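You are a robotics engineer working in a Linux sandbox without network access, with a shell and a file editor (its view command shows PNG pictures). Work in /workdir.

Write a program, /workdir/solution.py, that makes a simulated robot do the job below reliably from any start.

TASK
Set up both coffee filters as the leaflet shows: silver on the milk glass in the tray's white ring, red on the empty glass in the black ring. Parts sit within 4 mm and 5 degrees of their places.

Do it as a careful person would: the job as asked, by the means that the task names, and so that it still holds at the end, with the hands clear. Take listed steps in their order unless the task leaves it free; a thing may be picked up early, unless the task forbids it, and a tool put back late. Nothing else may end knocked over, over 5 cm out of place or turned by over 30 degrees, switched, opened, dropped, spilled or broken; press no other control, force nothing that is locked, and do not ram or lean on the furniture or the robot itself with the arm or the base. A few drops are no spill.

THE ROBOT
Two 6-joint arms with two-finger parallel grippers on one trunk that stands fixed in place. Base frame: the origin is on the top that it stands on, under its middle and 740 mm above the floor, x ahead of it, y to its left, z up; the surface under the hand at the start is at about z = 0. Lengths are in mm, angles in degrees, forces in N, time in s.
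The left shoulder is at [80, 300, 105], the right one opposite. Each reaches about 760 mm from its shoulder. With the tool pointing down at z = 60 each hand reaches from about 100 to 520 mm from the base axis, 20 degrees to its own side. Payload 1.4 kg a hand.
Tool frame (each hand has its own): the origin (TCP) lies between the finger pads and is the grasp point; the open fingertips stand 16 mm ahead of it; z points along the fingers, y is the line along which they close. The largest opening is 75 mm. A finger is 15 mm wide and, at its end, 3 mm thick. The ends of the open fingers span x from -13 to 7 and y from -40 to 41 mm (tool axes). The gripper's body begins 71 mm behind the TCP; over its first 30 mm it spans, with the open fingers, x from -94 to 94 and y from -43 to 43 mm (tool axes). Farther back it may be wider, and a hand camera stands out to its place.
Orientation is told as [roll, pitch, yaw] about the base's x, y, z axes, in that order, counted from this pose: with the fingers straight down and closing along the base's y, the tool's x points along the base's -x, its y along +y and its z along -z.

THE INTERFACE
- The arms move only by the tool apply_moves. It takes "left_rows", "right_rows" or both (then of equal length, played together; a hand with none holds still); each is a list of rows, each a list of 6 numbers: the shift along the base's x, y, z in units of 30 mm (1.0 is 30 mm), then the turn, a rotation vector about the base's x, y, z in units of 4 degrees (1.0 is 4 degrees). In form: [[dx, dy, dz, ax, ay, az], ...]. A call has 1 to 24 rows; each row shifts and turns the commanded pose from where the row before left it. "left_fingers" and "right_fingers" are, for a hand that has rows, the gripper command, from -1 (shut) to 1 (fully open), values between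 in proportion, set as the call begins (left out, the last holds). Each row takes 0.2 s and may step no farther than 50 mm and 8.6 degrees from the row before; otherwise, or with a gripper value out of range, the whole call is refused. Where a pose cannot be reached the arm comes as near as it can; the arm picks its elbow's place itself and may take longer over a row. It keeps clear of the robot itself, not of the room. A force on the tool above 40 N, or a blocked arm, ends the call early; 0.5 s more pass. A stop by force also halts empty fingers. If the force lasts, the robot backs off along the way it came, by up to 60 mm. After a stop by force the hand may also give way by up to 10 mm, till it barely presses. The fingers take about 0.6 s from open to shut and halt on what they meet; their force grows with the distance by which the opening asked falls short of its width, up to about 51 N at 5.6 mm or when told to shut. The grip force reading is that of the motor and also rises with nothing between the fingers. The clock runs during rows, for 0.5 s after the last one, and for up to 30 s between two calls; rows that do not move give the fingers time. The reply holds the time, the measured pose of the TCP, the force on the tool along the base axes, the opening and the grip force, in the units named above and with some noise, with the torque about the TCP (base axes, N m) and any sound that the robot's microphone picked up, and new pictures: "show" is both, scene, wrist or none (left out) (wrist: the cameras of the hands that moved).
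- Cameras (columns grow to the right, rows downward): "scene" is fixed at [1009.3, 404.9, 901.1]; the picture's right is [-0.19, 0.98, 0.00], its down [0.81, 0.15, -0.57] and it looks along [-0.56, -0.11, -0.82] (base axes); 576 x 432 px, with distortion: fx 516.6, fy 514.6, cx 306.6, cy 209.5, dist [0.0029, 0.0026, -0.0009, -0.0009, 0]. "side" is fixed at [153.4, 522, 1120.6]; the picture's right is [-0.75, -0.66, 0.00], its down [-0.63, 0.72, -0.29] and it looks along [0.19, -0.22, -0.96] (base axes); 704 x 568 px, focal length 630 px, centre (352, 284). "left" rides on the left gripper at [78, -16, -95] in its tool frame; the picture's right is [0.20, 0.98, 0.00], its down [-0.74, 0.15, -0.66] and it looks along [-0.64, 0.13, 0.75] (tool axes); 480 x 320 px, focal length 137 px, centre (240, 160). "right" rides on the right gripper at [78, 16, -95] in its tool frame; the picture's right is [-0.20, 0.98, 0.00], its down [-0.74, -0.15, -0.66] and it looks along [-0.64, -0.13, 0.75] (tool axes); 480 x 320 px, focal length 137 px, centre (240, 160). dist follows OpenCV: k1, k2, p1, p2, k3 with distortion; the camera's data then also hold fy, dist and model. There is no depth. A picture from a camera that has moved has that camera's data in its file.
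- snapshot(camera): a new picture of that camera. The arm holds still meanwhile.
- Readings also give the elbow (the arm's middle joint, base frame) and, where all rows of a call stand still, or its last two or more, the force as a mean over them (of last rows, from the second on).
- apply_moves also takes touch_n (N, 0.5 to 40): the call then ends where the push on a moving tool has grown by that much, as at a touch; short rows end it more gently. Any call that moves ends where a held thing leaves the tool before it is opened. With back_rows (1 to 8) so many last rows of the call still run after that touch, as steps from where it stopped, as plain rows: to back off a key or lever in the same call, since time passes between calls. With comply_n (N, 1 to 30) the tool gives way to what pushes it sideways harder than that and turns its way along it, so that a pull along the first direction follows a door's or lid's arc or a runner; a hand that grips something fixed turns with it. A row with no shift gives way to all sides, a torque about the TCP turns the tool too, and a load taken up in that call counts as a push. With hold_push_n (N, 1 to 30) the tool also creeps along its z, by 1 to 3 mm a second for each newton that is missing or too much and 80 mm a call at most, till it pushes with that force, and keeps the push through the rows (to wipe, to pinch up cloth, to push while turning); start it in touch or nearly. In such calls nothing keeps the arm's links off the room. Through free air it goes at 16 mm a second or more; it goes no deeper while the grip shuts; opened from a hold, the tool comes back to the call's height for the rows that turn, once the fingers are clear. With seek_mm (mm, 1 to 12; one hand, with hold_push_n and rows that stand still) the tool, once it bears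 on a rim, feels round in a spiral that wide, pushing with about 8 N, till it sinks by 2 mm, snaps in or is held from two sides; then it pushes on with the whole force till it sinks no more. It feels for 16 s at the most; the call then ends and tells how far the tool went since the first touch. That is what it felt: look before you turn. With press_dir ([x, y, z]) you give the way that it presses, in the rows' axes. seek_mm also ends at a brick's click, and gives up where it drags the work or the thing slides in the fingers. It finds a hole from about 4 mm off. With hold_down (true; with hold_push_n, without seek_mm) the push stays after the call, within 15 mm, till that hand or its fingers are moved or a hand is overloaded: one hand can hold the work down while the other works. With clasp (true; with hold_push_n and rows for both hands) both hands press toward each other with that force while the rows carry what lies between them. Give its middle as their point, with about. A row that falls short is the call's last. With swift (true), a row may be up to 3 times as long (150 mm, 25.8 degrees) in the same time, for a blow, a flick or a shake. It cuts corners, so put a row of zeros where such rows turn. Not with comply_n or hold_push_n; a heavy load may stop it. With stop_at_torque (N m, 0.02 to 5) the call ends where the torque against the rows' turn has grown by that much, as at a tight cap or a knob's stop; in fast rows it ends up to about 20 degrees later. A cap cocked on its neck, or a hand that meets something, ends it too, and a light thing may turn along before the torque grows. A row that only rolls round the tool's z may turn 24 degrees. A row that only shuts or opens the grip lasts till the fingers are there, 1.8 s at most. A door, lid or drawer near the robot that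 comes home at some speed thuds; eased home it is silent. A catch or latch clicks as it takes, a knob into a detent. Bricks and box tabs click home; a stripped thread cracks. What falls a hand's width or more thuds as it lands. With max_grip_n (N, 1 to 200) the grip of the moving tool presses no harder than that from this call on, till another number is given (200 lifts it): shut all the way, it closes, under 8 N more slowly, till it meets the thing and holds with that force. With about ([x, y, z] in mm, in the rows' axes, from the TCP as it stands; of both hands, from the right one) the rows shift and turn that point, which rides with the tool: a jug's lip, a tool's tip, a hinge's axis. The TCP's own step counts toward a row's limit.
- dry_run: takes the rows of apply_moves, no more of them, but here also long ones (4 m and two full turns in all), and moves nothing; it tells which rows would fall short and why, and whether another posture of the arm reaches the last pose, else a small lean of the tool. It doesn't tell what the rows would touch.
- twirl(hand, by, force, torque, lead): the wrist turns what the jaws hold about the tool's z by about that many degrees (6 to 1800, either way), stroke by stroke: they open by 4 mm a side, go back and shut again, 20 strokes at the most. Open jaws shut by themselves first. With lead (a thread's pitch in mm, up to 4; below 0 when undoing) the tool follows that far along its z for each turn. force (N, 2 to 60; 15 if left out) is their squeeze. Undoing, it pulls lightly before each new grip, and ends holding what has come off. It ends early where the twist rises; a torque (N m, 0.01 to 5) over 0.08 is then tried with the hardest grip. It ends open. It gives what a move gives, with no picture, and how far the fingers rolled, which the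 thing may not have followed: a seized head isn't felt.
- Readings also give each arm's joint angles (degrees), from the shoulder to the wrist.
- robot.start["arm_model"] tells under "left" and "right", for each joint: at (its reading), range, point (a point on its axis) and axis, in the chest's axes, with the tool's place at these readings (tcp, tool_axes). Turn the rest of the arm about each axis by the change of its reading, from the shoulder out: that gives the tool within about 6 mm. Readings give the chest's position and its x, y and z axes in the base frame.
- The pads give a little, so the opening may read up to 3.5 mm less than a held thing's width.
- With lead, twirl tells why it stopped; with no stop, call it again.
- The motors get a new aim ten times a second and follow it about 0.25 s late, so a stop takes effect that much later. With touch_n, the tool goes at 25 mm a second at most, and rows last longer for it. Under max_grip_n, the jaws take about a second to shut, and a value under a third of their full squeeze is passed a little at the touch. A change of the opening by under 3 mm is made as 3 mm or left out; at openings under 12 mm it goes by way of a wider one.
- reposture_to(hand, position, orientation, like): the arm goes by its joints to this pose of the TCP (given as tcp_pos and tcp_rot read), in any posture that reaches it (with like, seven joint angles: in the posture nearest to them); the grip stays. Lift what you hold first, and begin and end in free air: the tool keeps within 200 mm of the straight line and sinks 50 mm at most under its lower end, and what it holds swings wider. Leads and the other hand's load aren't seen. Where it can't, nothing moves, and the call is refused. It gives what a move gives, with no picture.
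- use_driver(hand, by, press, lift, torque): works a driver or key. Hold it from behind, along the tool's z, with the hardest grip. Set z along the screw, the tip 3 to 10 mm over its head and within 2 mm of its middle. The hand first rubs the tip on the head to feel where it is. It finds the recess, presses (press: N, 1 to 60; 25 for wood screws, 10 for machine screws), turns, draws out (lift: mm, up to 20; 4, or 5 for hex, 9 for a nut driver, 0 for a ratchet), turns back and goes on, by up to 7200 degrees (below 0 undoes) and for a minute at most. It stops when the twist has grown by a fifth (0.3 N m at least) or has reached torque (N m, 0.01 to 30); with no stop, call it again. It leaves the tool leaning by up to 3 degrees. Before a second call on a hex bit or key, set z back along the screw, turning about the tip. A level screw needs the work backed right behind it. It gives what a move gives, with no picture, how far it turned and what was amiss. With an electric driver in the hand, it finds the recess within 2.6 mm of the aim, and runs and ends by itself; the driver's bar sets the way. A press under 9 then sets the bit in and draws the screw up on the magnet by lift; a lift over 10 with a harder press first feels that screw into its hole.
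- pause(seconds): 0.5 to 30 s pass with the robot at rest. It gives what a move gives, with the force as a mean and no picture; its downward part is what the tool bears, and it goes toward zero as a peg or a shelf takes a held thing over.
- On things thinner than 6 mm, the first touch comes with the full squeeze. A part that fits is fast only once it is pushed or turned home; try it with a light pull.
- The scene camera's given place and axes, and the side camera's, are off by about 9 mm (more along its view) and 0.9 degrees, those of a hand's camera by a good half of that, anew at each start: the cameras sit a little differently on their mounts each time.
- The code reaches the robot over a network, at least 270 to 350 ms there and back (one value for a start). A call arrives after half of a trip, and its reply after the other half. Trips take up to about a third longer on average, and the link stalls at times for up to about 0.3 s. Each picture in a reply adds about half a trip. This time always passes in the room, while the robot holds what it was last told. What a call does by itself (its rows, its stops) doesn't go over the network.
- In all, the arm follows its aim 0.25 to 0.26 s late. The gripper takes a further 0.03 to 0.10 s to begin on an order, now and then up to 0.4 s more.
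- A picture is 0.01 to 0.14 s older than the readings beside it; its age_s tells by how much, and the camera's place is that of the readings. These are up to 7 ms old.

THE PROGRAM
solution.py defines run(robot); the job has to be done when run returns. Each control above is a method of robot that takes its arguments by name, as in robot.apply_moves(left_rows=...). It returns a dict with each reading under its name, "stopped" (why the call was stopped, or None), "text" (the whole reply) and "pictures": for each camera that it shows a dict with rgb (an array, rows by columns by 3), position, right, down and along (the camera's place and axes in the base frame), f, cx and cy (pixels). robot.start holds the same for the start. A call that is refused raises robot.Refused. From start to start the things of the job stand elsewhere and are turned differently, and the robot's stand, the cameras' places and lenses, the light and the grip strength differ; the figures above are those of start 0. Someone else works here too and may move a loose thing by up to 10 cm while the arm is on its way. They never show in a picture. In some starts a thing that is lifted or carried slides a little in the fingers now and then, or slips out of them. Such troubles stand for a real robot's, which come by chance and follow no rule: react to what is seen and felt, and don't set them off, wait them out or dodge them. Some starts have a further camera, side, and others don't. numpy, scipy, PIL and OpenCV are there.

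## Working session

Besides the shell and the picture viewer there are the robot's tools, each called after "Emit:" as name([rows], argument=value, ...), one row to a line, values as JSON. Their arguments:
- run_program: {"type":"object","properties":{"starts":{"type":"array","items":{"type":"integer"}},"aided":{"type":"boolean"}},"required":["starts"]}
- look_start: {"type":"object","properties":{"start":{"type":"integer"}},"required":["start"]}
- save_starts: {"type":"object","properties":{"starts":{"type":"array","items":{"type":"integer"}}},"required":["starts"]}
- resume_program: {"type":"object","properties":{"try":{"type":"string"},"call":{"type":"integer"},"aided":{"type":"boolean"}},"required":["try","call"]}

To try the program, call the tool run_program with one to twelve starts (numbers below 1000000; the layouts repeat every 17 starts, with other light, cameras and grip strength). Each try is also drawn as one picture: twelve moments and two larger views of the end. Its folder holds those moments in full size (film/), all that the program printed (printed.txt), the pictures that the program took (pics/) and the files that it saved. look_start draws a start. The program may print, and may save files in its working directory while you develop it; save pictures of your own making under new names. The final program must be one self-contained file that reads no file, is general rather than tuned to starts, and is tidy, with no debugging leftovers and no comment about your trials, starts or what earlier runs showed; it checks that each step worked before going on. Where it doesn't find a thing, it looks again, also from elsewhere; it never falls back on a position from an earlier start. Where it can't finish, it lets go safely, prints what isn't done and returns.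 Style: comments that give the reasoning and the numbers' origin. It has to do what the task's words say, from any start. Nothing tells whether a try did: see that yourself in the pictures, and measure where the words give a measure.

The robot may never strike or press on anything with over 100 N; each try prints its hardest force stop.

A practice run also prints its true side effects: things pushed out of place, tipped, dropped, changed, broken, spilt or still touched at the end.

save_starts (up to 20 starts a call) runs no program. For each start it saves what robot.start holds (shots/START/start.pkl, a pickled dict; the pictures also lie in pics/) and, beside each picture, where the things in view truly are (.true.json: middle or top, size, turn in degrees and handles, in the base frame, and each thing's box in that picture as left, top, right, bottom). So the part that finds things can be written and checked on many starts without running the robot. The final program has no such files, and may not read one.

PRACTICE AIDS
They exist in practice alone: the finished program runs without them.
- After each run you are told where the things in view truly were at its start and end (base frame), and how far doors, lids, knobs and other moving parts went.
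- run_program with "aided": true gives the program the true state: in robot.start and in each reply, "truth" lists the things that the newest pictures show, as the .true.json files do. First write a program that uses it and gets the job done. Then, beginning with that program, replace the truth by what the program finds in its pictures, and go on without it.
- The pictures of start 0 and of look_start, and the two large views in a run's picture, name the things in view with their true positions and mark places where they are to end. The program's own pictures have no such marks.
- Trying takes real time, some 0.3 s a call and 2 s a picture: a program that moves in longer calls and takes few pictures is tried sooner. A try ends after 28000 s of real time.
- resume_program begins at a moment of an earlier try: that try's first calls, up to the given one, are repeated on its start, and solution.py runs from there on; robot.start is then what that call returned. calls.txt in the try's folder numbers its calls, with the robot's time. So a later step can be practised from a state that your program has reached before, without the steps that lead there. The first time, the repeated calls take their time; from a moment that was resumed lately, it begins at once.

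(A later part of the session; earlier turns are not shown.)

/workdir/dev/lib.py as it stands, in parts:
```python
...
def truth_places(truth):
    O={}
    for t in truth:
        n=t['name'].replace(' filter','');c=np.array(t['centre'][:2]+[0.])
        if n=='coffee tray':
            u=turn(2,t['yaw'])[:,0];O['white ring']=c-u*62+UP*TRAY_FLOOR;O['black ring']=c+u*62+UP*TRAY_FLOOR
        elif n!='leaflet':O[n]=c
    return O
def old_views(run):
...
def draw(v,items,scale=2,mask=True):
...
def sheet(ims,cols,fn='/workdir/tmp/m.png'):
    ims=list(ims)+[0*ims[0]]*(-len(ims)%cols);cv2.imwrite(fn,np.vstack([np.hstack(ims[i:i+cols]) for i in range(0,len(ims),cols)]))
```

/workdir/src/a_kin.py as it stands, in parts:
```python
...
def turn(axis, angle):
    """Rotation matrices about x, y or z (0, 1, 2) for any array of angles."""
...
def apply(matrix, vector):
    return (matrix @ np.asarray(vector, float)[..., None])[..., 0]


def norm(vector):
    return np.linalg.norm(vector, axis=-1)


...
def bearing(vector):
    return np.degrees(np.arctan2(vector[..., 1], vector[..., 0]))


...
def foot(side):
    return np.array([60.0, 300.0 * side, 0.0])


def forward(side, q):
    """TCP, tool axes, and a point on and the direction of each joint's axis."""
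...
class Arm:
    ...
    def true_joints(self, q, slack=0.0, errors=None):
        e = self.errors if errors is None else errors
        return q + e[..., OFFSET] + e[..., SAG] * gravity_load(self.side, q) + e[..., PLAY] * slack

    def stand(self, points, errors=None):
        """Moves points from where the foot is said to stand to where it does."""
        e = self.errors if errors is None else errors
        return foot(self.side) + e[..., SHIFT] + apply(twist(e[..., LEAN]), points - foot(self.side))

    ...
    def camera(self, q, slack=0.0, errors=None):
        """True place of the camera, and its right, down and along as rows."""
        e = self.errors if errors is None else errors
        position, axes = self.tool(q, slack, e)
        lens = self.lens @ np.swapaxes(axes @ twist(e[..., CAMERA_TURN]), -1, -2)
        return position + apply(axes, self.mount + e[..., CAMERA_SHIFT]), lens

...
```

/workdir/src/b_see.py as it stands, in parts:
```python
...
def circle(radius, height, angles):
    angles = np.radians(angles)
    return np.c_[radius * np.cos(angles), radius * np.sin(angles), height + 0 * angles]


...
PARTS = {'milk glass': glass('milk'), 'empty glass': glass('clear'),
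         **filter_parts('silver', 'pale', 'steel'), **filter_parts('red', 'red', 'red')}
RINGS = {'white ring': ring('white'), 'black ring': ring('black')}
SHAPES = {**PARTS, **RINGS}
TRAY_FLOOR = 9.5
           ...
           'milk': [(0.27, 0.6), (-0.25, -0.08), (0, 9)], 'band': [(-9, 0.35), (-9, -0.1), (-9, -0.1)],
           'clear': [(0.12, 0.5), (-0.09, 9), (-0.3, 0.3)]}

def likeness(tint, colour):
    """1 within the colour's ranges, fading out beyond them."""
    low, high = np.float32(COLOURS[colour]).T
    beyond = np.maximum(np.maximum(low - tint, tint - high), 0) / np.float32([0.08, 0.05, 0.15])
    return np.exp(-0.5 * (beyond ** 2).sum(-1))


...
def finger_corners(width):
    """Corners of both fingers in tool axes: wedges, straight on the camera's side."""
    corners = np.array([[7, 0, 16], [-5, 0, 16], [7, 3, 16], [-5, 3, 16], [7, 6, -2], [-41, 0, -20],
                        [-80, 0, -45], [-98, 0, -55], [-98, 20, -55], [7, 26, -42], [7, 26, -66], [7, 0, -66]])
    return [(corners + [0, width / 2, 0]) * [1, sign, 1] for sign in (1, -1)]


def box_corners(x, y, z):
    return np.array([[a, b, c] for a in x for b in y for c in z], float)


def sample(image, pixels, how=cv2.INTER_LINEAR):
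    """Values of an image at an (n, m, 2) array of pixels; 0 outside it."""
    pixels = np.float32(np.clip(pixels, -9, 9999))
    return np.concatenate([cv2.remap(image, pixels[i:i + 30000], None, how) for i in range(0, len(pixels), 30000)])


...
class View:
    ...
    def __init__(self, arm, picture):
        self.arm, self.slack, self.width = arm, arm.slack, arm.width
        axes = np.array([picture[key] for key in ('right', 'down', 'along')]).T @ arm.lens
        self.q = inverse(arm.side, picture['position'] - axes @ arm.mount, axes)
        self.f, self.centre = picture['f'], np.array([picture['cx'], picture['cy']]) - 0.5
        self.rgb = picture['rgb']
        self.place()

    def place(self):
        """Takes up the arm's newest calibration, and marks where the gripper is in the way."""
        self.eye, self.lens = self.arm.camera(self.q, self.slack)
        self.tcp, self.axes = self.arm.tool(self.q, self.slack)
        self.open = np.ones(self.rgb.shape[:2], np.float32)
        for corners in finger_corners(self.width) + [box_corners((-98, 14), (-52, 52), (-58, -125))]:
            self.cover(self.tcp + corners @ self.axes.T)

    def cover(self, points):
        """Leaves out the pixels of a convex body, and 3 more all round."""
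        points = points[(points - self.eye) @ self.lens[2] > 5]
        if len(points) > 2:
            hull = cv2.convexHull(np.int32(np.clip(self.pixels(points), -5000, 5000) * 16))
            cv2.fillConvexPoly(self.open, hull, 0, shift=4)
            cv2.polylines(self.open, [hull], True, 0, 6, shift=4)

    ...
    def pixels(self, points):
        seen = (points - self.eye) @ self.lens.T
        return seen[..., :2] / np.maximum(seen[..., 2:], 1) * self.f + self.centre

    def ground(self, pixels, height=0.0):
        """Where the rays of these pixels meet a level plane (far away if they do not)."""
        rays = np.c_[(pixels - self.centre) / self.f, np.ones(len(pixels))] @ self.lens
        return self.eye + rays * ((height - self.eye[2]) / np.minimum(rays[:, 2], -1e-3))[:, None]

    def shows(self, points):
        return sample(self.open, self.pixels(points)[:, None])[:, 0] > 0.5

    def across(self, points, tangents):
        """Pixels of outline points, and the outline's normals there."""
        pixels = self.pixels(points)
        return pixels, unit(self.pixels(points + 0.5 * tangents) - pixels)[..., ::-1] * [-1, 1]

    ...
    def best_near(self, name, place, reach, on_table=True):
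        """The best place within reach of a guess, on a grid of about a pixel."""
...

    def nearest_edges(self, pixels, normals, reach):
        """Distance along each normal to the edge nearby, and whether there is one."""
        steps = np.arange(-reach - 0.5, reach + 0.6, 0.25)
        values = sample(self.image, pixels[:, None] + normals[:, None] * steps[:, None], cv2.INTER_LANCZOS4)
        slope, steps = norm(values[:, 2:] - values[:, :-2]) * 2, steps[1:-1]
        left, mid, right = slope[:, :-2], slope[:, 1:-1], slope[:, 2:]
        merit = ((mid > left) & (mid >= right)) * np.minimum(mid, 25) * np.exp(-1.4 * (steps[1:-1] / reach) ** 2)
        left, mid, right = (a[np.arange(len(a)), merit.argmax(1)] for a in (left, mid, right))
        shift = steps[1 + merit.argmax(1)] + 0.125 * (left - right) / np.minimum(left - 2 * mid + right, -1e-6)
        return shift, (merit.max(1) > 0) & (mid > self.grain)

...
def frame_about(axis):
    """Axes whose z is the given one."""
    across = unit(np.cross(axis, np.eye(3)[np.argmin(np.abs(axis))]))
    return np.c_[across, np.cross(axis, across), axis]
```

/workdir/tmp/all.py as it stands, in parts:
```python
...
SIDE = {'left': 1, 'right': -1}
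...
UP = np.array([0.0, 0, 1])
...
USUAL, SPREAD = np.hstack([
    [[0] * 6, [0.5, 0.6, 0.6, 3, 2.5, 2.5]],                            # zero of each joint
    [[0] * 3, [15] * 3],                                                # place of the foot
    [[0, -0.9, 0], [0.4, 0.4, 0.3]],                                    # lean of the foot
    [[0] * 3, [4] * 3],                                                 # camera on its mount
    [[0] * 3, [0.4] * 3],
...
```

View /workdir/tmp/m.png

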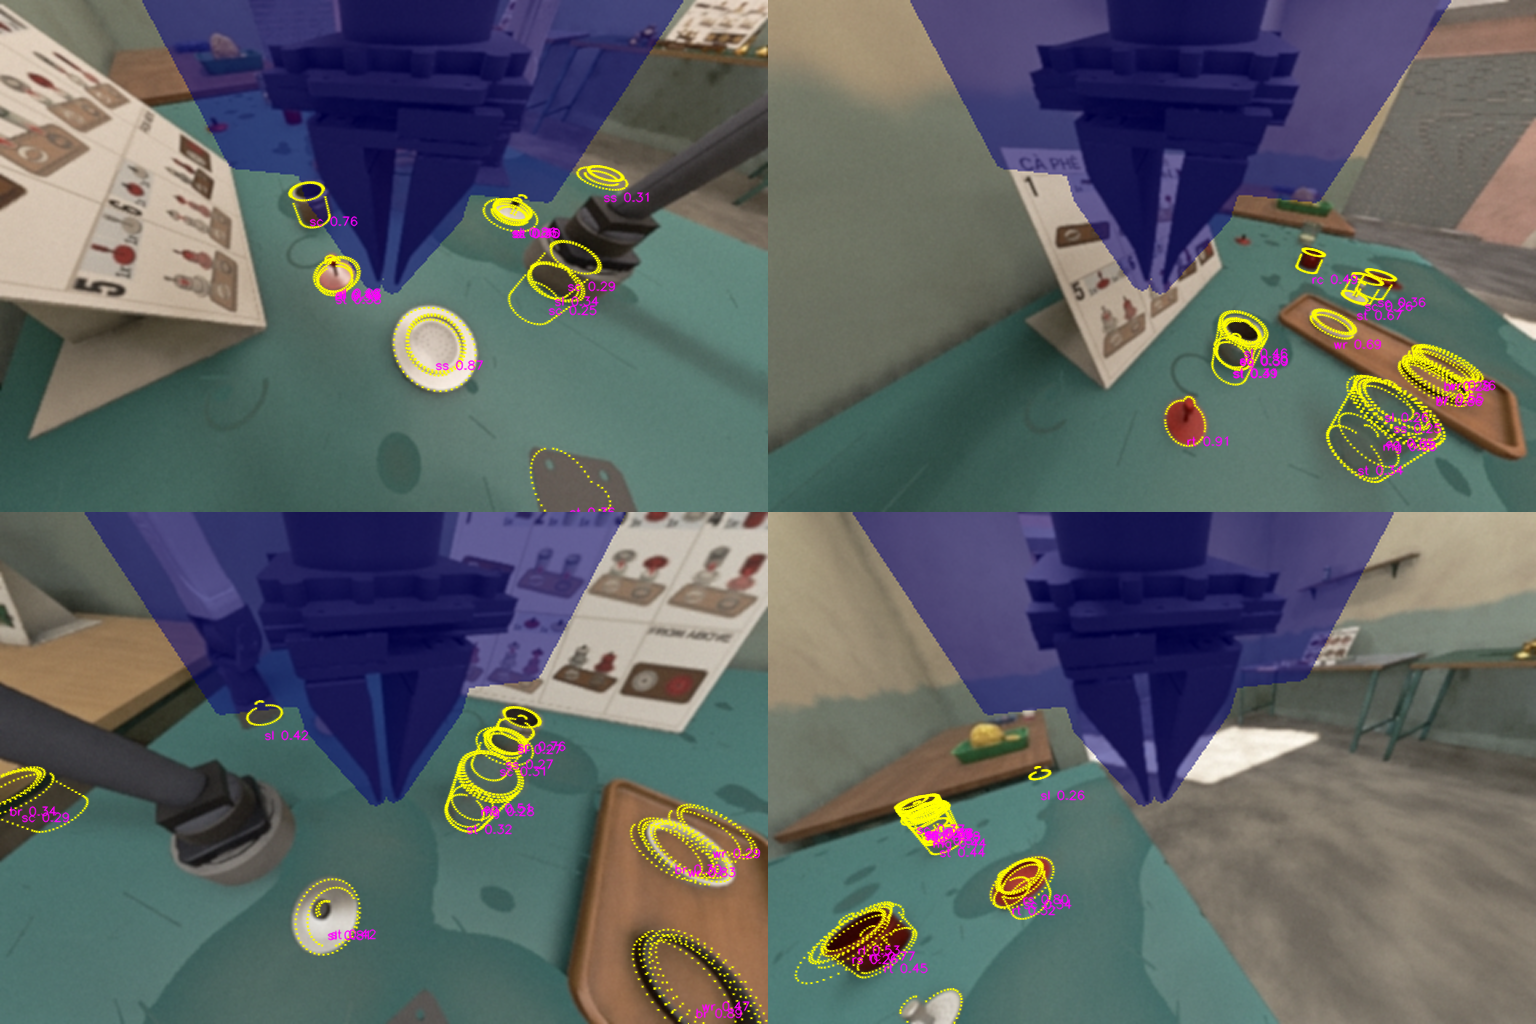

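```bash
cd /workdir; python3 - <<'E'
s=open('src/b_see.py').read()
s=s.replace("""        for corners in finger_corners(self.width) + [box_corners((-98, 14), (-52, 52), (-58, -125))]:
""","""        body = [box_corners((-98, 7), (-44, 44), (-56, -70)), box_corners((-75, -12), (-46, 46), (-60, -140))]
        for corners in finger_corners(self.width) + body:
""")
open('src/b_see.py','w').write(s)
E
cat > src/c_map.py <<'E'


# ---------------------------------------------------------------------------------------
# The map: where the things are, fitted together with the arms' errors.
# ---------------------------------------------------------------------------------------
class Mark:
    """A thing at rest in one place.  Each sighting of it also calibrates the arm that saw it."""

    def __init__(self, name, place, level):
        self.name, self.shape = name, SHAPES[name]
        self.place, self.level = np.array(place, float), level       # level: the height it rests at
        self.sightings = []

    def add(self, fit):
        view = fit.view
        seen = view.lens @ (fit.middle - view.eye)
        # Beyond the edge noise: 0.3 px across, the arm's 0.3 mm, and 2.5 % in a depth told by size.
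        spread = (view.lens @ fit.spread @ view.lens.T + np.outer(seen, seen) * 0.025 ** 2
                  + np.eye(3) * (0.3 ** 2 + (0.3 * norm(seen) / view.f) ** 2))
        self.sightings.append((view.arm, view.q, view.slack, seen, np.linalg.inv(np.linalg.cholesky(spread))))


def adjust(arms, marks, tolerances=(2.5, 2.5)):
    """Least squares over the arms' errors and the marks' places; sightings that miss by more
    than the tolerance (in their own spreads) count less and less."""
    marks, size = [mark for mark in marks if mark.sightings], len(USUAL)
    first = size * len(arms)
    for tolerance in tolerances:
        information = np.diag(np.r_[np.tile(SPREAD ** -2.0, len(arms)), np.tile([1e-6, 1e-6, 0.5 ** -2], len(marks))])
        pull = -information @ np.concatenate([arm.errors - USUAL for arm in arms]
                                             + [(mark.place[2] - mark.level) * UP for mark in marks])
        for a, arm in enumerate(arms):
            rows = [(m, mark.place + mark.shape.middle * UP, *sighting[1:])
                    for m, mark in enumerate(marks) for sighting in mark.sightings if sighting[0] is arm]
            if not rows:
                continue
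            index, middles, q, slack, seen, scale = (np.array(column) for column in zip(*rows))
            trials = arm.errors + np.vstack([np.zeros(size), 1e-3 * np.eye(size)])
            eyes, lenses = arm.camera(q, slack, trials[:, None])
            misses = apply(scale, apply(lenses, middles - eyes) - seen)
            slopes = np.zeros((len(rows), 3, len(pull)))
            slopes[:, :, a * size:(a + 1) * size] = np.moveaxis(misses[1:] - misses[0], 0, -1) / 1e-3
            for row, m in enumerate(index):
                slopes[row, :, first + 3 * m:first + 3 * m + 3] = scale[row] @ lenses[0, row]
            weights = np.repeat(1 / (1 + (norm(misses[0]) / tolerance) ** 2), 3)
            slopes = slopes.reshape(-1, len(pull))
            information += slopes.T @ (slopes * weights[:, None])
            pull -= slopes.T @ (weights * misses[0].ravel())
        step = np.linalg.solve(information, pull)
        for a, arm in enumerate(arms):
            arm.errors = arm.errors + step[a * size:(a + 1) * size]
        for mark, move in zip(marks, step[first:].reshape(-1, 3)):
            mark.place = mark.place + move


def level_of(name):
    return TRAY_FLOOR if name in RINGS else 0.0


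def first_calibration(arms, views):
    """Each thing is there only once, so its surest guesses in different pictures belong together,
    although arms that are degrees off put them up to 100 mm apart."""
    marks = []
    for name in SHAPES:
        sure = [(view, place, score) for view in views for place, score, share in view.guessed(name)[:1]
                if score > 0.55 and share > 0.7]
        if sure:
            centre = max((place for _, place, _ in sure),
                         key=lambda c: sum(score ** 3 for _, place, score in sure if norm(place - c) < 60))
            marks.append(Mark(name, centre, level_of(name)))
            for view, place, _ in sure:
                if norm(place - centre) < 100:
                    marks[-1].add(view.fit(name, place, lean=4, shift=30, reaches=(3, 2, 1.5, 1)))
    adjust(arms, marks, (60, 30, 15, 8, 4, 2.5, 2.5))


def evidence(views, name, place):
    """The three best pictures' say on a guess: a stain or a mirror image fits from one side only."""
    middle = (place + SHAPES[name].middle * UP)[None]
    found = [view.best_near(name, place, 2 + norm(place - view.eye) / 70) for view in views
             if norm(place - view.eye) < 800 and view.shows(middle)[0]]
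    found = sorted(((score * min(1, share + 0.2), place) for place, score, share in found), key=lambda f: -f[0])[:3]
    weights = [weight * score for weight, (score, _) in zip((0.45, 0.33, 0.22), found)]
    if sum(weights) == 0:
        return 0, place
    return sum(weights), np.average([place for _, place in found], axis=0, weights=weights)


def identify(views, names, taken=()):
    """Marks for those of the named things that the pictures show, surest first, one to a place."""
    options, marks = [], {}
    for name in names:
        tried = []
        guesses = [guess for view in views for guess in view.guessed(name)]
        for place, score, _ in sorted(guesses, key=lambda guess: -guess[1] * guess[2]):
            if len(tried) < 8 and all(norm(place - other) > 15 for other in tried):
                tried.append(place)
                options.append((name, *evidence(views, name, place)))
    for name, score, place in sorted(options, key=lambda option: -option[1]):
        free = all(norm(place - other.place) > SHAPES[name].radius + other.shape.radius - 8
                   for other in [*marks.values(), *taken])
        if name not in marks and free and score > 0.35:
            marks[name] = Mark(name, place, level_of(name))
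            marks[name].score = score
    return marks, options


def measure(view, mark, reach=None, on_table=True):
    """The fit of a thing that shows near its mark, else None."""
    distance = norm(mark.place - view.eye)
    if distance > 520 or not view.shows((mark.place + mark.shape.middle * UP)[None])[0]:
        return None
    place, score, share = view.best_near(mark.name, mark.place, reach or 2 + distance / 70, on_table)
    if score < 0.4 or share < 0.6:
        return None
    fit = view.fit(mark.name, place)
    return fit if fit.quality > 0.45 else None
E
python3 - <<'E'
s=open('/workdir/src/b_see.py').read()
s=s.replace('''    def nearest_edges(''','''    def guessed(self, name):
        """The guesses, searched for once and then kept by their pixels as calibration improves."""
        middle = SHAPES[name].middle * UP
        if name not in self.kept:
            self.kept[name] = [(self.pixels(place + middle), (place + middle)[2], score, share)
                               for place, score, share in self.guesses(name)]
        return [(self.ground(pixel[None], height)[0] - middle, score, share)
                for pixel, height, score, share in self.kept[name]]

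    def nearest_edges(''')
s=s.replace("        self.rgb = picture['rgb']\n","        self.rgb, self.kept = picture['rgb'], {}\n")
open('/workdir/src/b_see.py','w').write(s)
E
cat >> dev/lib.py <<'E'
def align(A,B):
    "2-D rigid map A->B"
    A=np.array(A)[:,:2];B=np.array(B)[:,:2];w=np.ones(len(A))
    for _ in range(10):
        a=np.average(A,0,w);b=np.average(B,0,w);H=((A-a)*w[:,None]).T@(B-b);t=np.arctan2(H[0,1]-H[1,0],H[0,0]+H[1,1]);R=turn(2,np.degrees(t))
        f=lambda X:(np.asarray(X,float)-np.r_[a,0])@R.T+np.r_[b,0]
        w=1/(1+(norm(f(np.c_[A,0*w])[:,:2]-B)/3)**2)
    return f
E
cat > tmp/a.py <<'E'
exec(open('/workdir/dev/lib.py').read())
for s in map(int,sys.argv[1:]):
    arms,V,T=old_views(f'006_start{s}');O=truth_places(T.values());A=list(arms.values())
    t=time.time()
    for stage,W in(('inner',[v for v in V if v.q[0]>10]),('all',V)):
        if stage=='inner': first_calibration(A,W)
        for v in W:v.place()
        M,opt=identify(W,SHAPES)
        for _ in range(2):
            for m in M.values():
                m.sightings=[]
                for v in W:
                    f=measure(v,m)
                    if f:m.add(f)
            adjust(A,M.values(),(5,2.5,2.5))
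            for v in V:v.place()
        f=align([m.place for m in M.values()],[O[n] for n in M])
        print(s,stage,len(W),round(time.time()-t),' '.join('%s:%.2f/%.2f,%d,%.1f'%(n[0]+n.split()[1][0],m.score,max([0]+[o[1] for o in opt if o[0]==n and norm(o[2]-m.place)>25]),len(m.sightings),norm(f(m.place)-O[n])) for n,m in M.items()),'MISSING',[n for n in O if n not in M])
    for v in V: v.image=v.tint=v.edges=None
    pickle.dump(({h:a.errors for h,a in arms.items()},{n:m.place for n,m in M.items()},[v.kept for v in V]),open(f'tmp/cal{s}.pkl','wb'))
E
python3 tmp/a.py 0 1 2 3 > tmp/o1 & python3 tmp/a.py 4 5 6 7 8 >tmp/o2; wait; cat tmp/o1 tmp/o2
```

```text
0 inner 11 13 rc:0.92/0.36,7,1.3 rl:0.91/0.58,10,1.4 st:0.88/0.36,5,2.0 rs:0.78/0.31,3,2.9 sc:0.69/0.39,1,2.5 ss:0.67/0.31,2,1.7 mg:0.62/0.29,6,1.2 sl:0.62/0.33,1,2.2 br:0.60/0.24,1,1.4 wr:0.47/0.35,0,1.0 eg:0.43/0.30,1,1.5 MISSING ['red tamper']
0 all 25 30 rc:0.93/0.36,9,1.9 rl:0.91/0.57,14,1.6 st:0.88/0.46,6,1.8 wr:0.86/0.51,4,5.3 br:0.83/0.31,4,1.9 sl:0.82/0.36,4,2.3 rs:0.79/0.34,3,2.4 sc:0.77/0.41,3,2.4 ss:0.72/0.30,5,1.0 mg:0.66/0.35,9,1.8 eg:0.51/0.30,4,0.9 rt:0.47/0.48,1,3.5 MISSING []
1 inner 11 12 rc:0.92/0.39,7,1.9 st:0.91/0.48,3,2.1 rl:0.86/0.59,4,2.8 rs:0.84/0.38,5,0.5 br:0.83/0.21,3,0.2 sc:0.79/0.46,1,1.7 mg:0.72/0.39,7,1.4 wr:0.58/0.48,1,1.8 eg:0.56/0.48,1,1.3 sl:0.51/0.34,1,2.8 rt:0.39/0.51,1,0.7 MISSING ['silver saucer']
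1 all 22 25 rc:0.94/0.40,10,1.3 st:0.91/0.59,3,1.2 wr:0.88/0.49,3,2.6 br:0.87/0.30,6,0.7 rl:0.86/0.60,5,1.5 sl:0.86/0.48,3,0.3 ss:0.85/0.34,8,1.3 sc:0.85/0.47,5,1.4 rs:0.84/0.37,7,0.9 rt:0.81/0.53,2,1.7 mg:0.72/0.45,11,1.1 eg:0.66/0.50,4,0.4 MISSING []
2 inner 11 12 wr:0.93/0.51,7,1.0 rt:0.91/0.29,4,2.3 br:0.90/0.40,7,0.6 sc:0.88/0.38,8,2.2 sl:0.86/0.43,3,2.0 ss:0.82/0.30,7,3.6 rc:0.73/0.16,1,1.9 eg:0.68/0.31,4,4.1 rs:0.63/0.23,1,1.9 mg:0.57/0.40,2,0.3 st:0.55/0.55,1,6.9 rl:0.41/0.31,0,2.9 MISSING []
2 all 25 28 wr:0.94/0.54,11,1.0 rc:0.93/0.41,4,1.8 rt:0.93/0.42,6,0.5 rl:0.92/0.45,6,1.7 br:0.90/0.41,10,0.8 sc:0.87/0.38,12,0.6 sl:0.86/0.45,3,0.9 rs:0.86/0.29,4,1.4 ss:0.85/0.35,11,1.6 st:0.84/0.56,2,4.4 mg:0.70/0.39,5,1.1 eg:0.68/0.42,4,1.5 MISSING []
3 inner 10 13 sl:0.92/0.43,7,0.9 rt:0.89/0.19,5,0.5 br:0.85/0.28,4,0.8 sc:0.84/0.31,5,0.3 wr:0.79/0.24,2,2.8 ss:0.71/0.36,3,2.5 eg:0.70/0.17,4,1.2 rs:0.61/0.09,1,0.4 mg:0.39/0.34,1,0.2 rl:0.38/0.30,0,7.4 MISSING ['silver tamper', 'red chamber']
3 all 26 33 rc:0.95/0.47,5,2.4 sl:0.93/0.54,10,2.5 rl:0.91/0.57,4,3.8 st:0.91/0.43,6,3.7 rt:0.90/0.44,4,2.0 wr:0.89/0.37,4,0.5 sc:0.87/0.35,10,2.0 rs:0.87/0.34,6,1.7 br:0.87/0.43,6,0.8 ss:0.74/0.36,4,2.9 eg:0.70/0.30,4,2.5 mg:0.57/0.33,2,2.2 MISSING []
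4 inner 11 13 rt:0.91/0.34,6,3.2 wr:0.88/0.59,3,5.8 sl:0.87/0.45,5,6.2 rc:0.85/0.14,1,6.0 sc:0.84/0.34,7,2.5 br:0.84/0.33,2,1.8 ss:0.82/0.32,3,6.3 eg:0.61/0.25,6,3.0 rl:0.60/0.33,1,3.8 st:0.59/0.54,1,7.2 mg:0.45/0.37,0,14.6 MISSING ['red saucer']
4 all 24 27 rc:0.93/0.33,5,3.9 rt:0.91/0.46,11,1.4 wr:0.90/0.59,5,1.4 st:0.90/0.55,4,4.1 rl:0.87/0.45,2,0.7 sl:0.86/0.51,5,4.3 sc:0.86/0.43,13,0.8 rs:0.86/0.34,8,4.4 br:0.86/0.36,4,1.2 ss:0.82/0.39,4,3.6 eg:0.64/0.33,8,1.8 mg:0.58/0.40,2,5.4 MISSING []
5 inner 11 12 rt:0.92/0.24,5,3.0 wr:0.92/0.48,6,1.1 sl:0.90/0.46,4,3.8 br:0.86/0.49,3,1.8 sc:0.84/0.48,4,1.1 ss:0.79/0.37,4,0.6 rl:0.72/0.32,1,0.6 rc:0.68/0.29,1,1.6 eg:0.63/0.43,3,1.5 mg:0.63/0.38,2,0.5 st:0.61/0.45,1,3.0 rs:0.55/0.20,1,4.8 MISSING []
5 all 25 27 wr:0.92/0.46,9,0.8 rt:0.92/0.38,7,1.9 rl:0.92/0.44,4,0.4 rc:0.91/0.30,2,2.2 sl:0.89/0.45,4,1.9 st:0.89/0.45,4,2.9 br:0.88/0.48,5,0.7 rs:0.87/0.31,7,3.6 sc:0.84/0.48,4,0.7 ss:0.81/0.37,6,0.6 mg:0.67/0.37,4,0.8 eg:0.62/0.42,3,0.7 MISSING []
6 inner 10 12 rc:0.95/0.17,7,2.8 sl:0.92/0.38,7,1.9 wr:0.91/0.47,5,1.5 st:0.89/0.60,5,2.3 br:0.88/0.43,6,1.0 ss:0.85/0.35,5,1.8 sc:0.82/0.38,1,2.5 eg:0.69/0.36,4,1.7 mg:0.67/0.43,3,4.1 rs:0.66/0.39,1,3.0 rl:0.64/0.56,0,1.6 rt:0.44/0.48,1,2.7 MISSING []
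6 all 27 31 rc:0.96/0.41,10,0.8 rl:0.93/0.62,6,2.3 sl:0.93/0.42,10,1.0 st:0.92/0.54,5,0.9 rt:0.91/0.49,4,1.4 wr:0.90/0.47,7,0.6 br:0.88/0.46,8,0.7 sc:0.87/0.37,4,1.4 rs:0.85/0.38,3,1.5 ss:0.85/0.37,5,1.0 mg:0.76/0.49,6,0.8 eg:0.72/0.59,6,0.5 MISSING []
7 inner 10 12 wr:0.93/0.43,4,0.9 st:0.90/0.55,5,2.4 br:0.89/0.40,6,0.7 rl:0.87/0.29,1,3.1 sl:0.86/0.32,3,1.2 rs:0.83/0.21,5,1.8 mg:0.77/0.55,7,1.7 eg:0.74/0.40,7,1.1 rc:0.69/0.44,1,3.6 sc:0.61/0.32,1,2.0 rt:0.60/0.30,1,2.4 ss:0.37/0.36,1,540.6 MISSING []
7 all 26 30 wr:0.94/0.43,6,0.6 rc:0.94/0.46,3,4.7 st:0.93/0.55,7,2.3 rl:0.92/0.47,3,3.4 sl:0.89/0.42,5,0.4 br:0.89/0.43,8,0.6 rt:0.87/0.48,4,1.6 sc:0.86/0.33,5,1.5 rs:0.83/0.30,5,1.6 mg:0.78/0.55,11,1.8 eg:0.74/0.40,10,0.8 ss:0.66/0.37,2,2.0 MISSING []
8 inner 10 12 rc:0.95/0.30,5,3.9 st:0.93/0.44,6,2.0 rt:0.90/0.50,3,4.5 br:0.89/0.42,5,0.5 wr:0.88/0.46,3,1.5 rs:0.87/0.26,10,0.9 rl:0.84/0.47,2,2.7 sc:0.79/0.56,0,8.7 mg:0.68/0.17,3,3.7 ss:0.57/0.44,1,3.6 sl:0.35/0.47,0,14.5 MISSING ['empty glass']
8 all 25 27 st:0.94/0.52,8,2.2 rc:0.94/0.30,5,4.7 wr:0.93/0.47,5,1.1 rt:0.92/0.49,6,1.6 br:0.89/0.49,8,0.6 rs:0.88/0.27,14,0.8 sl:0.88/0.50,7,3.0 ss:0.86/0.43,3,1.5 rl:0.85/0.50,3,3.5 sc:0.84/0.56,2,1.7 mg:0.69/0.44,3,3.9 eg:0.65/0.39,3,3.2 MISSING []
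```

```bash
cd /workdir
cat >> dev/lib.py <<'E'
def calibrated(s):
    arms,V,T=old_views(f'006_start{s}');e,M,kept=pickle.load(open(f'/workdir/tmp/cal{s}.pkl','rb'));O=truth_places(T.values())
    for h in arms:arms[h].errors=e[h]
    for v,k in zip(V,kept):v.place();v.kept=k
    return arms,V,T,M,align([O[n] for n in M],list(M.values()))
def lines(im,v,polys,scale,col=(0,255,255)):
    for P in polys:
        P=np.array(P,float);P=np.vstack([np.linspace(a,b,12) for a,b in zip(P,np.roll(P,-1,0))]);P=P[(P-v.eye)@v.lens[2]>10]
        u=np.array(im.shape[1::-1])-(v.pixels(P)+.5)*scale
        for a in u.clip(-999,9999):cv2.circle(im,(int(a[0]*16),int(a[1]*16)),12,col,-1,cv2.LINE_AA,shift=4)
    return im
E
cat > tmp/a.py <<'E'
exec(open('/workdir/dev/lib.py').read())
ims=[]
for s,idx in((4,(4,15)),(6,(4,18))):
    arms,V,T,M,f=calibrated(s);t=T['leaflet'];c=np.array(t['centre'][:2]+[0]);R=turn(2,t['yaw'])
    L=[f(c+np.array(p)@R.T) for p in([[-210,-96,0],[210,-96,0],[210,38,265],[-210,38,265]],[[-210,-96,0],[210,-96,0],[210,96,0],[-210,96,0]])]
    a=np.arange(0,360,90.)
    post=[f(circle(50,z,np.arange(0,360,30.))+[0,0,0]) for z in(0,40)]+[f([[0,0,60],[-100,0,400]])]
    for i in idx:
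        v=V[i];im=draw(v,[],1.6);lines(im,v,L,1.6);lines(im,v,post,1.6,(0,0,255))
        lines(im,v,[f(foot(k)+[[36,100,20],[36,-100,20],[-36,-100,20],[-36,100,20]]) for k in(1,-1)],1.6,(255,0,255));ims.append(im)
sheet(ims,2)
E
python3 tmp/a.py
```

```text
(no output)
```

View /workdir/tmp/m.png

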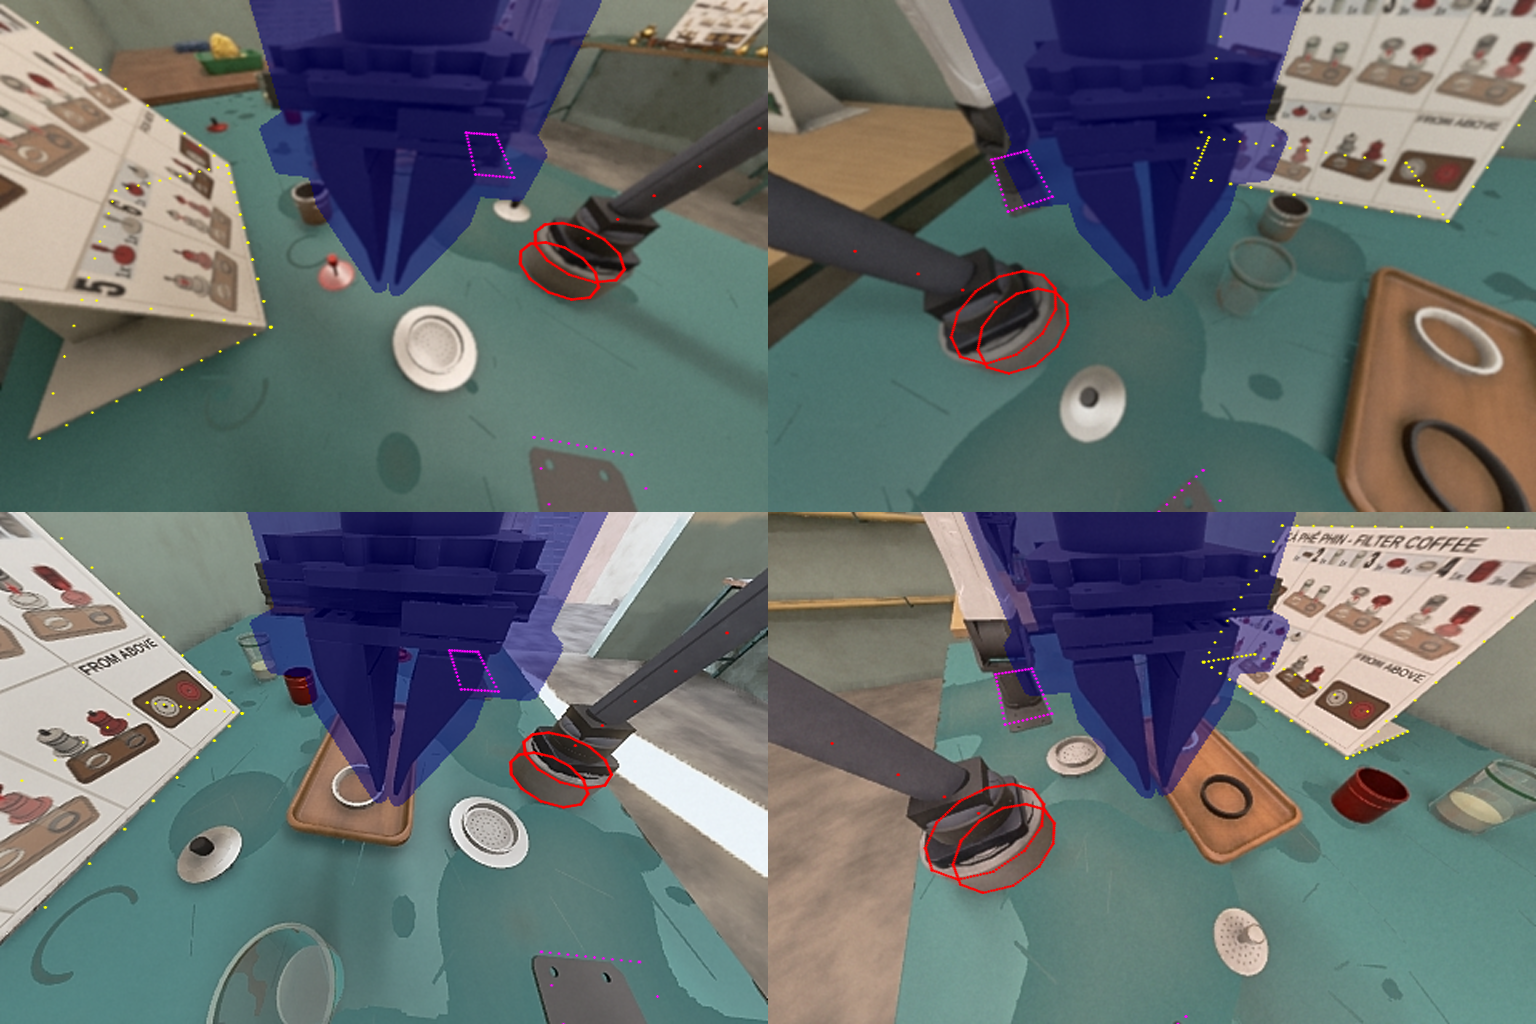

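```bash
cd /workdir; cat > src/d_room.py <<'E'


# ---------------------------------------------------------------------------------------
# The room: what the arms must stay clear of.
# ---------------------------------------------------------------------------------------
def leaflet_points(across, up):
    """Points in the plane of the A3 leaflet (420 x 297), which leans back over a 193 mm foot."""
    return np.array([[-96 + 0.452 * u, a, 0.892 * u] for a in across for u in up])


def find_leaflet(views):
    """Middle (x, y) and the direction of its back: white paper within its outline, none outside."""
    inside = leaflet_points(np.linspace(-200, 200, 7), (8, 70, 140))
    outside = np.vstack([leaflet_points((-228, 228), (10, 45, 80, 115, 150)),
                         box_corners([-114], np.linspace(-200, 200, 7), [0])])
    foot_edge, side_edges = leaflet_points(np.linspace(-200, 200, 11), [0]), leaflet_points((-210, 210), range(10, 290, 30))
    border = np.vstack([foot_edge, side_edges])
    along = np.array([[0, 1, 0]] * len(foot_edge) + [[0.452, 0, 0.892]] * len(side_edges))
    papers = [cv2.GaussianBlur(likeness(view.tint, 'paper'), (0, 0), 1.5) for view in views]

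    def merit(poses, with_edges):
        facing, middles = np.swapaxes(turn(2, poses[:, 2]), 1, 2), (poses * [1, 1, 0])[:, None]
        sums, counts = np.zeros((2, 3, len(poses)))
        for view, paper in zip(views, papers):
            for i, points in enumerate((inside, outside)):
                pixels = view.pixels(middles + points @ facing)
                seen = sample(view.open, pixels)
                sums[i] += (seen * sample(paper, pixels)).sum(1)
                counts[i] += seen.sum(1)
            if with_edges:
                agreement, share = view.agreement(*view.across(middles + border @ facing, along @ facing))
                sums[2] += agreement * share * len(border)
                counts[2] += share * len(border)
        return [1, -1, 1] @ (sums / (counts + 20))

    poses = box_corners(np.arange(350, 900, 20), np.arange(-500, 501, 20), np.arange(-66, 67, 6))
    best = poses[np.argmax(merit(poses, False))]
    for step in (8, 4, 2):
        poses = best + box_corners(*[np.arange(-4, 5) * step] * 3) * [1, 1, 0.25]
        merits = merit(poses, True)
        best = poses[np.argmax(merits)]
    return best, merits.max()


def find_wall(views, leaflet):
    """Normal and distance of the table's far edge, where the wall rises.  The leaflet stands
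    with its back to it, so the edge lies behind the leaflet and runs about the same way."""
    lines = box_corners(leaflet[2] + np.arange(-24, 25), np.arange(60, 400, 5), [0])
    frames = np.swapaxes(turn(2, lines[:, 0]), 1, 2)
    middles = leaflet * [1, 1, 0] + frames[:, 0] * lines[:, 1:2]
    contrast = np.zeros(len(lines))
    for view in views:
        table = likeness(view.tint, 'table')
        near, far = (view.pixels(middles[:, None] + box_corners([x], np.arange(-900, 901, 40), [0]) @ frames)
                     for x in (-15, 15))
        contrast += (sample(view.open, near) * sample(view.open, far) * (sample(table, near) - sample(table, far))).sum(1)
    best = np.argmax(contrast)
    return frames[best, 0], middles[best] @ frames[best, 0]


@lru_cache(None)
def hand_balls(side, width):
    """Balls (x, y, z, radius) in tool axes that fill the fingers, the body and the camera."""
    finger = np.array([[4, 1.5, 13, 3], [-3, 1.5, 13, 3], [1, 2, 4, 6], [-2, 4, -8, 9], [-4, 9, -25, 13],
                       [-5, 13, -48, 15], [-20, 4, -7, 6], [-32, 7, -22, 10], [-55, 9, -38, 12], [-85, 9, -56, 14]])
    finger = finger + [0, width / 2, 0, 0]
    body = [[x, y, -74, 19] for x in (-80, -44, -10) for y in (-27, 0, 27)] + [[-44, 0, z, 32] for z in (-105, -135)]
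    camera = [[81, -17 * side, -98, 16], [50, -11 * side, -102, 8], [20, -6 * side, -105, 8]]
    return np.vstack([finger, finger * [1, -1, 1, 1], body, camera])


def arm_balls(arm, q, width, held=None):
    """Middles and radii of balls that fill the arm, and what it holds, at any array of readings."""
    tcp, axes, points, directions = forward(arm.side, arm.true_joints(q))
    balls = hand_balls(arm.side, round(width))
    if held is not None:
        around = np.arange(0, 360, 30.0)
        skin = np.vstack([circle(r, z, around) for r, z in SHAPES[held.name].section if r > 20])
        skin = held.place + skin @ frame_about(held.axis).T
        balls = np.vstack([balls, np.c_[skin, np.ones(len(skin))]])
    _, shoulder, elbow, wrist, knuckle, _ = np.moveaxis(points, -2, 0)
    links = [knuckle, knuckle + 50 * arm.side * directions[..., 4, :], (shoulder + elbow) / 2]
    links += [elbow + (wrist - elbow) * part for part in np.linspace(0, 1, 5)]
    middles = np.concatenate([tcp[..., None, :] + balls[:, :3] @ np.swapaxes(axes, -1, -2), np.stack(links, -2)], -2)
    return arm.stand(middles), np.r_[balls[:, 3], [45.0] * len(links)]


def to_cylinder(points, centre, radius, top):
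    out, up = np.hypot(points[..., 0] - centre[0], points[..., 1] - centre[1]) - radius, points[..., 2] - top
    return np.hypot(np.maximum(out, 0), np.maximum(up, 0)) + np.minimum(np.maximum(out, up), 0)


class Room:
    def __init__(self):
        self.marks, self.leaflet, self.wall = {}, None, None

    def distance(self, points, ignore=()):
        """From points to the nearest thing that stands on the table or behind it."""
        # The head's post stands on the origin and leans back; the arms' feet have flat plates.
        lean = points + np.maximum(points[..., 2:] - 60, 0) * [0.33, 0, 0]
        gaps = [to_cylinder(points, (0, 0), 52, 90), to_cylinder(lean, (0, 0), 25, 900)]
        for side in SIDE.values():
            gaps.append(to_cylinder(points, foot(side), 50, 140))
            gaps += [to_cylinder(points, foot(side) + [0, y, 0], 48, 5) for y in (-65, 65)]
        for name, mark in self.marks.items():
            if name not in ignore and name in PARTS:
                gaps.append(to_cylinder(points, mark.place, mark.shape.radius, mark.place[2] + mark.shape.height))
        if 'tray' not in ignore and all(name in self.marks for name in RINGS):
            # The tray is 260 x 140 x 20 mm, with its rings on its long axis.
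            white, black = (self.marks[name].place * [1, 1, 0] for name in RINGS)
            beyond = np.abs((points - (white + black) / 2) @ turn(2, bearing(black - white))) - [130, 70, 20]
            gaps.append(norm(np.maximum(beyond, 0)) + np.minimum(beyond.max(-1), 0))
        if self.leaflet is not None:
            x, y, z = np.moveaxis((points - self.leaflet * [1, 1, 0]) @ turn(2, self.leaflet[2]), -1, 0)
            beyond = np.stack([0.452 * z - 0.892 * (x + 96), np.abs(y) - 210, np.maximum(x - 96, z - 265)], -1)
            gaps.append(norm(np.maximum(beyond, 0)) + np.minimum(beyond.max(-1), 0) - 5)
        if self.wall is not None:
            # A shelf stands out from the wall above the height of the wrist.
            gaps.append(self.wall[1] - 15 - points @ self.wall[0] - np.clip(points[..., 2] - 370, 0, 70))
        return np.min(gaps, axis=0)

    def clearance(self, arm, other, q, width, held=None, ignore=()):
        """The least gap round the arm at each of these readings, and its lowest point."""
        middles, radii = arm_balls(arm, q, width, held)
        lowest = (middles[..., 2] - radii).min(-1)
        # The upper arm rises from its own foot, so that ball is left out here.
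        gaps = np.delete(self.distance(middles, ignore) - radii, -6, -1).min(-1)
        if other is not None:
            for middle, radius in zip(*arm_balls(other, other.q, other.width)):
                if radius > 14:
                    gaps = np.minimum(gaps, (norm(middles - middle) - radii).min(-1) - radius - 10)
        # The table's height is known best of all, so a small gap to it counts for more.
        return np.minimum(gaps, lowest + 10), lowest
E
python3 - <<'E'
s=open('/workdir/src/b_see.py').read()
s=s.replace("""(-0.3, 0.3)]}""","""(-0.3, 0.3)], 'paper': [(0.35, 0.65), (-0.16, 9), (0.05, 9)]}""")
open('/workdir/src/b_see.py','w').write(s)
E
cat > tmp/a.py <<'E'
exec(open('/workdir/dev/lib.py').read())
for s in map(int,sys.argv[1:]):
    arms,V,T,M,f=calibrated(s)
    for W in([v for v in V if v.q[0]>10],V):
        t0=time.time();L,m=find_leaflet(W);t=T.get('leaflet',dict(centre=[0,0],yaw=0))
        for v in W:v.cover(L*[1,1,0]+np.vstack([leaflet_points((-215,215),(0,300)),box_corners([100],(-215,215),[0])])@turn(2,L[2]).T)
        n,d=find_wall(W,L);print(s,L,round(m,2),f(t['centre'][:2]+[0]),t['yaw']+90,'wall',bearing(n).round(),d.round(),round(time.time()-t0,1))
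E
python3 tmp/a.py 0 1 2 3 > tmp/o1 & python3 tmp/a.py 4 5 6 7 8 >tmp/o2; wait; cat tmp/o1 tmp/o2
```

```text
0 [616.  12. -42.] 1.46 [615.35  13.84   0.  ] -42.0 wall -45.0 597.0 1.6
0 [616.   12.  -42.5] 1.27 [615.35  13.84   0.  ] -42.0 wall -46.0 593.0 3.8
1 [544.  -88.  -37.5] 1.52 [541.92 -84.68   0.  ] -37.0 wall -46.0 569.0 1.5
1 [544. -88. -38.] 1.22 [541.92 -84.68   0.  ] -37.0 wall -45.0 577.0 2.8
2 [674.  28.  43.] 1.46 [672.87  26.62   0.  ] 43.0 wall 45.0 636.0 1.4
2 [674.   28.   43.5] 1.31 [672.87  26.62   0.  ] 43.0 wall 46.0 637.0 3.5
3 [ 650.  -184.    -2.5] 1.41 [ 647.96 -187.36    0.  ] -2.0 wall 0.0 783.0 1.3
3 [ 652.  -188.    -2.5] 1.44 [ 647.96 -187.36    0.  ] -2.0 wall -0.0 784.0 3.2
4 [564.  46.  39.] 1.56 [562.9  43.3   0. ] 39.0 wall 45.0 591.0 1.6
4 [564.  46.  39.] 1.31 [562.9  43.3   0. ] 39.0 wall 45.0 596.0 3.3
5 [576.  -26.   54.5] 1.4 [574.36 -29.43   0.  ] 55.0 wall 44.0 630.0 1.8
5 [576.  -24.   55.5] 1.1 [574.36 -29.43   0.  ] 55.0 wall 44.0 629.0 3.1
6 [616.  94.  -5.] 1.49 [613.23  95.02   0.  ] -4.0 wall 0.0 786.0 1.3
6 [616.  98.  -4.] 1.36 [613.23  95.02   0.  ] -4.0 wall 0.0 786.0 3.3
7 [620. 240.   3.] 1.3 [615.19 240.35   0.  ] 3.0 wall 0.0 785.0 1.2
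7 [620. 242.   3.] 1.27 [615.19 240.35   0.  ] 3.0 wall 1.0 784.0 3.6
8 [666.  -46.  -38.5] 1.5 [662.3  -43.93   0.  ] -39.0 wall -44.0 647.0 1.2
8 [666. -46. -39.] 1.43 [662.3  -43.93   0.  ] -39.0 wall -45.0 643.0 3.2
```

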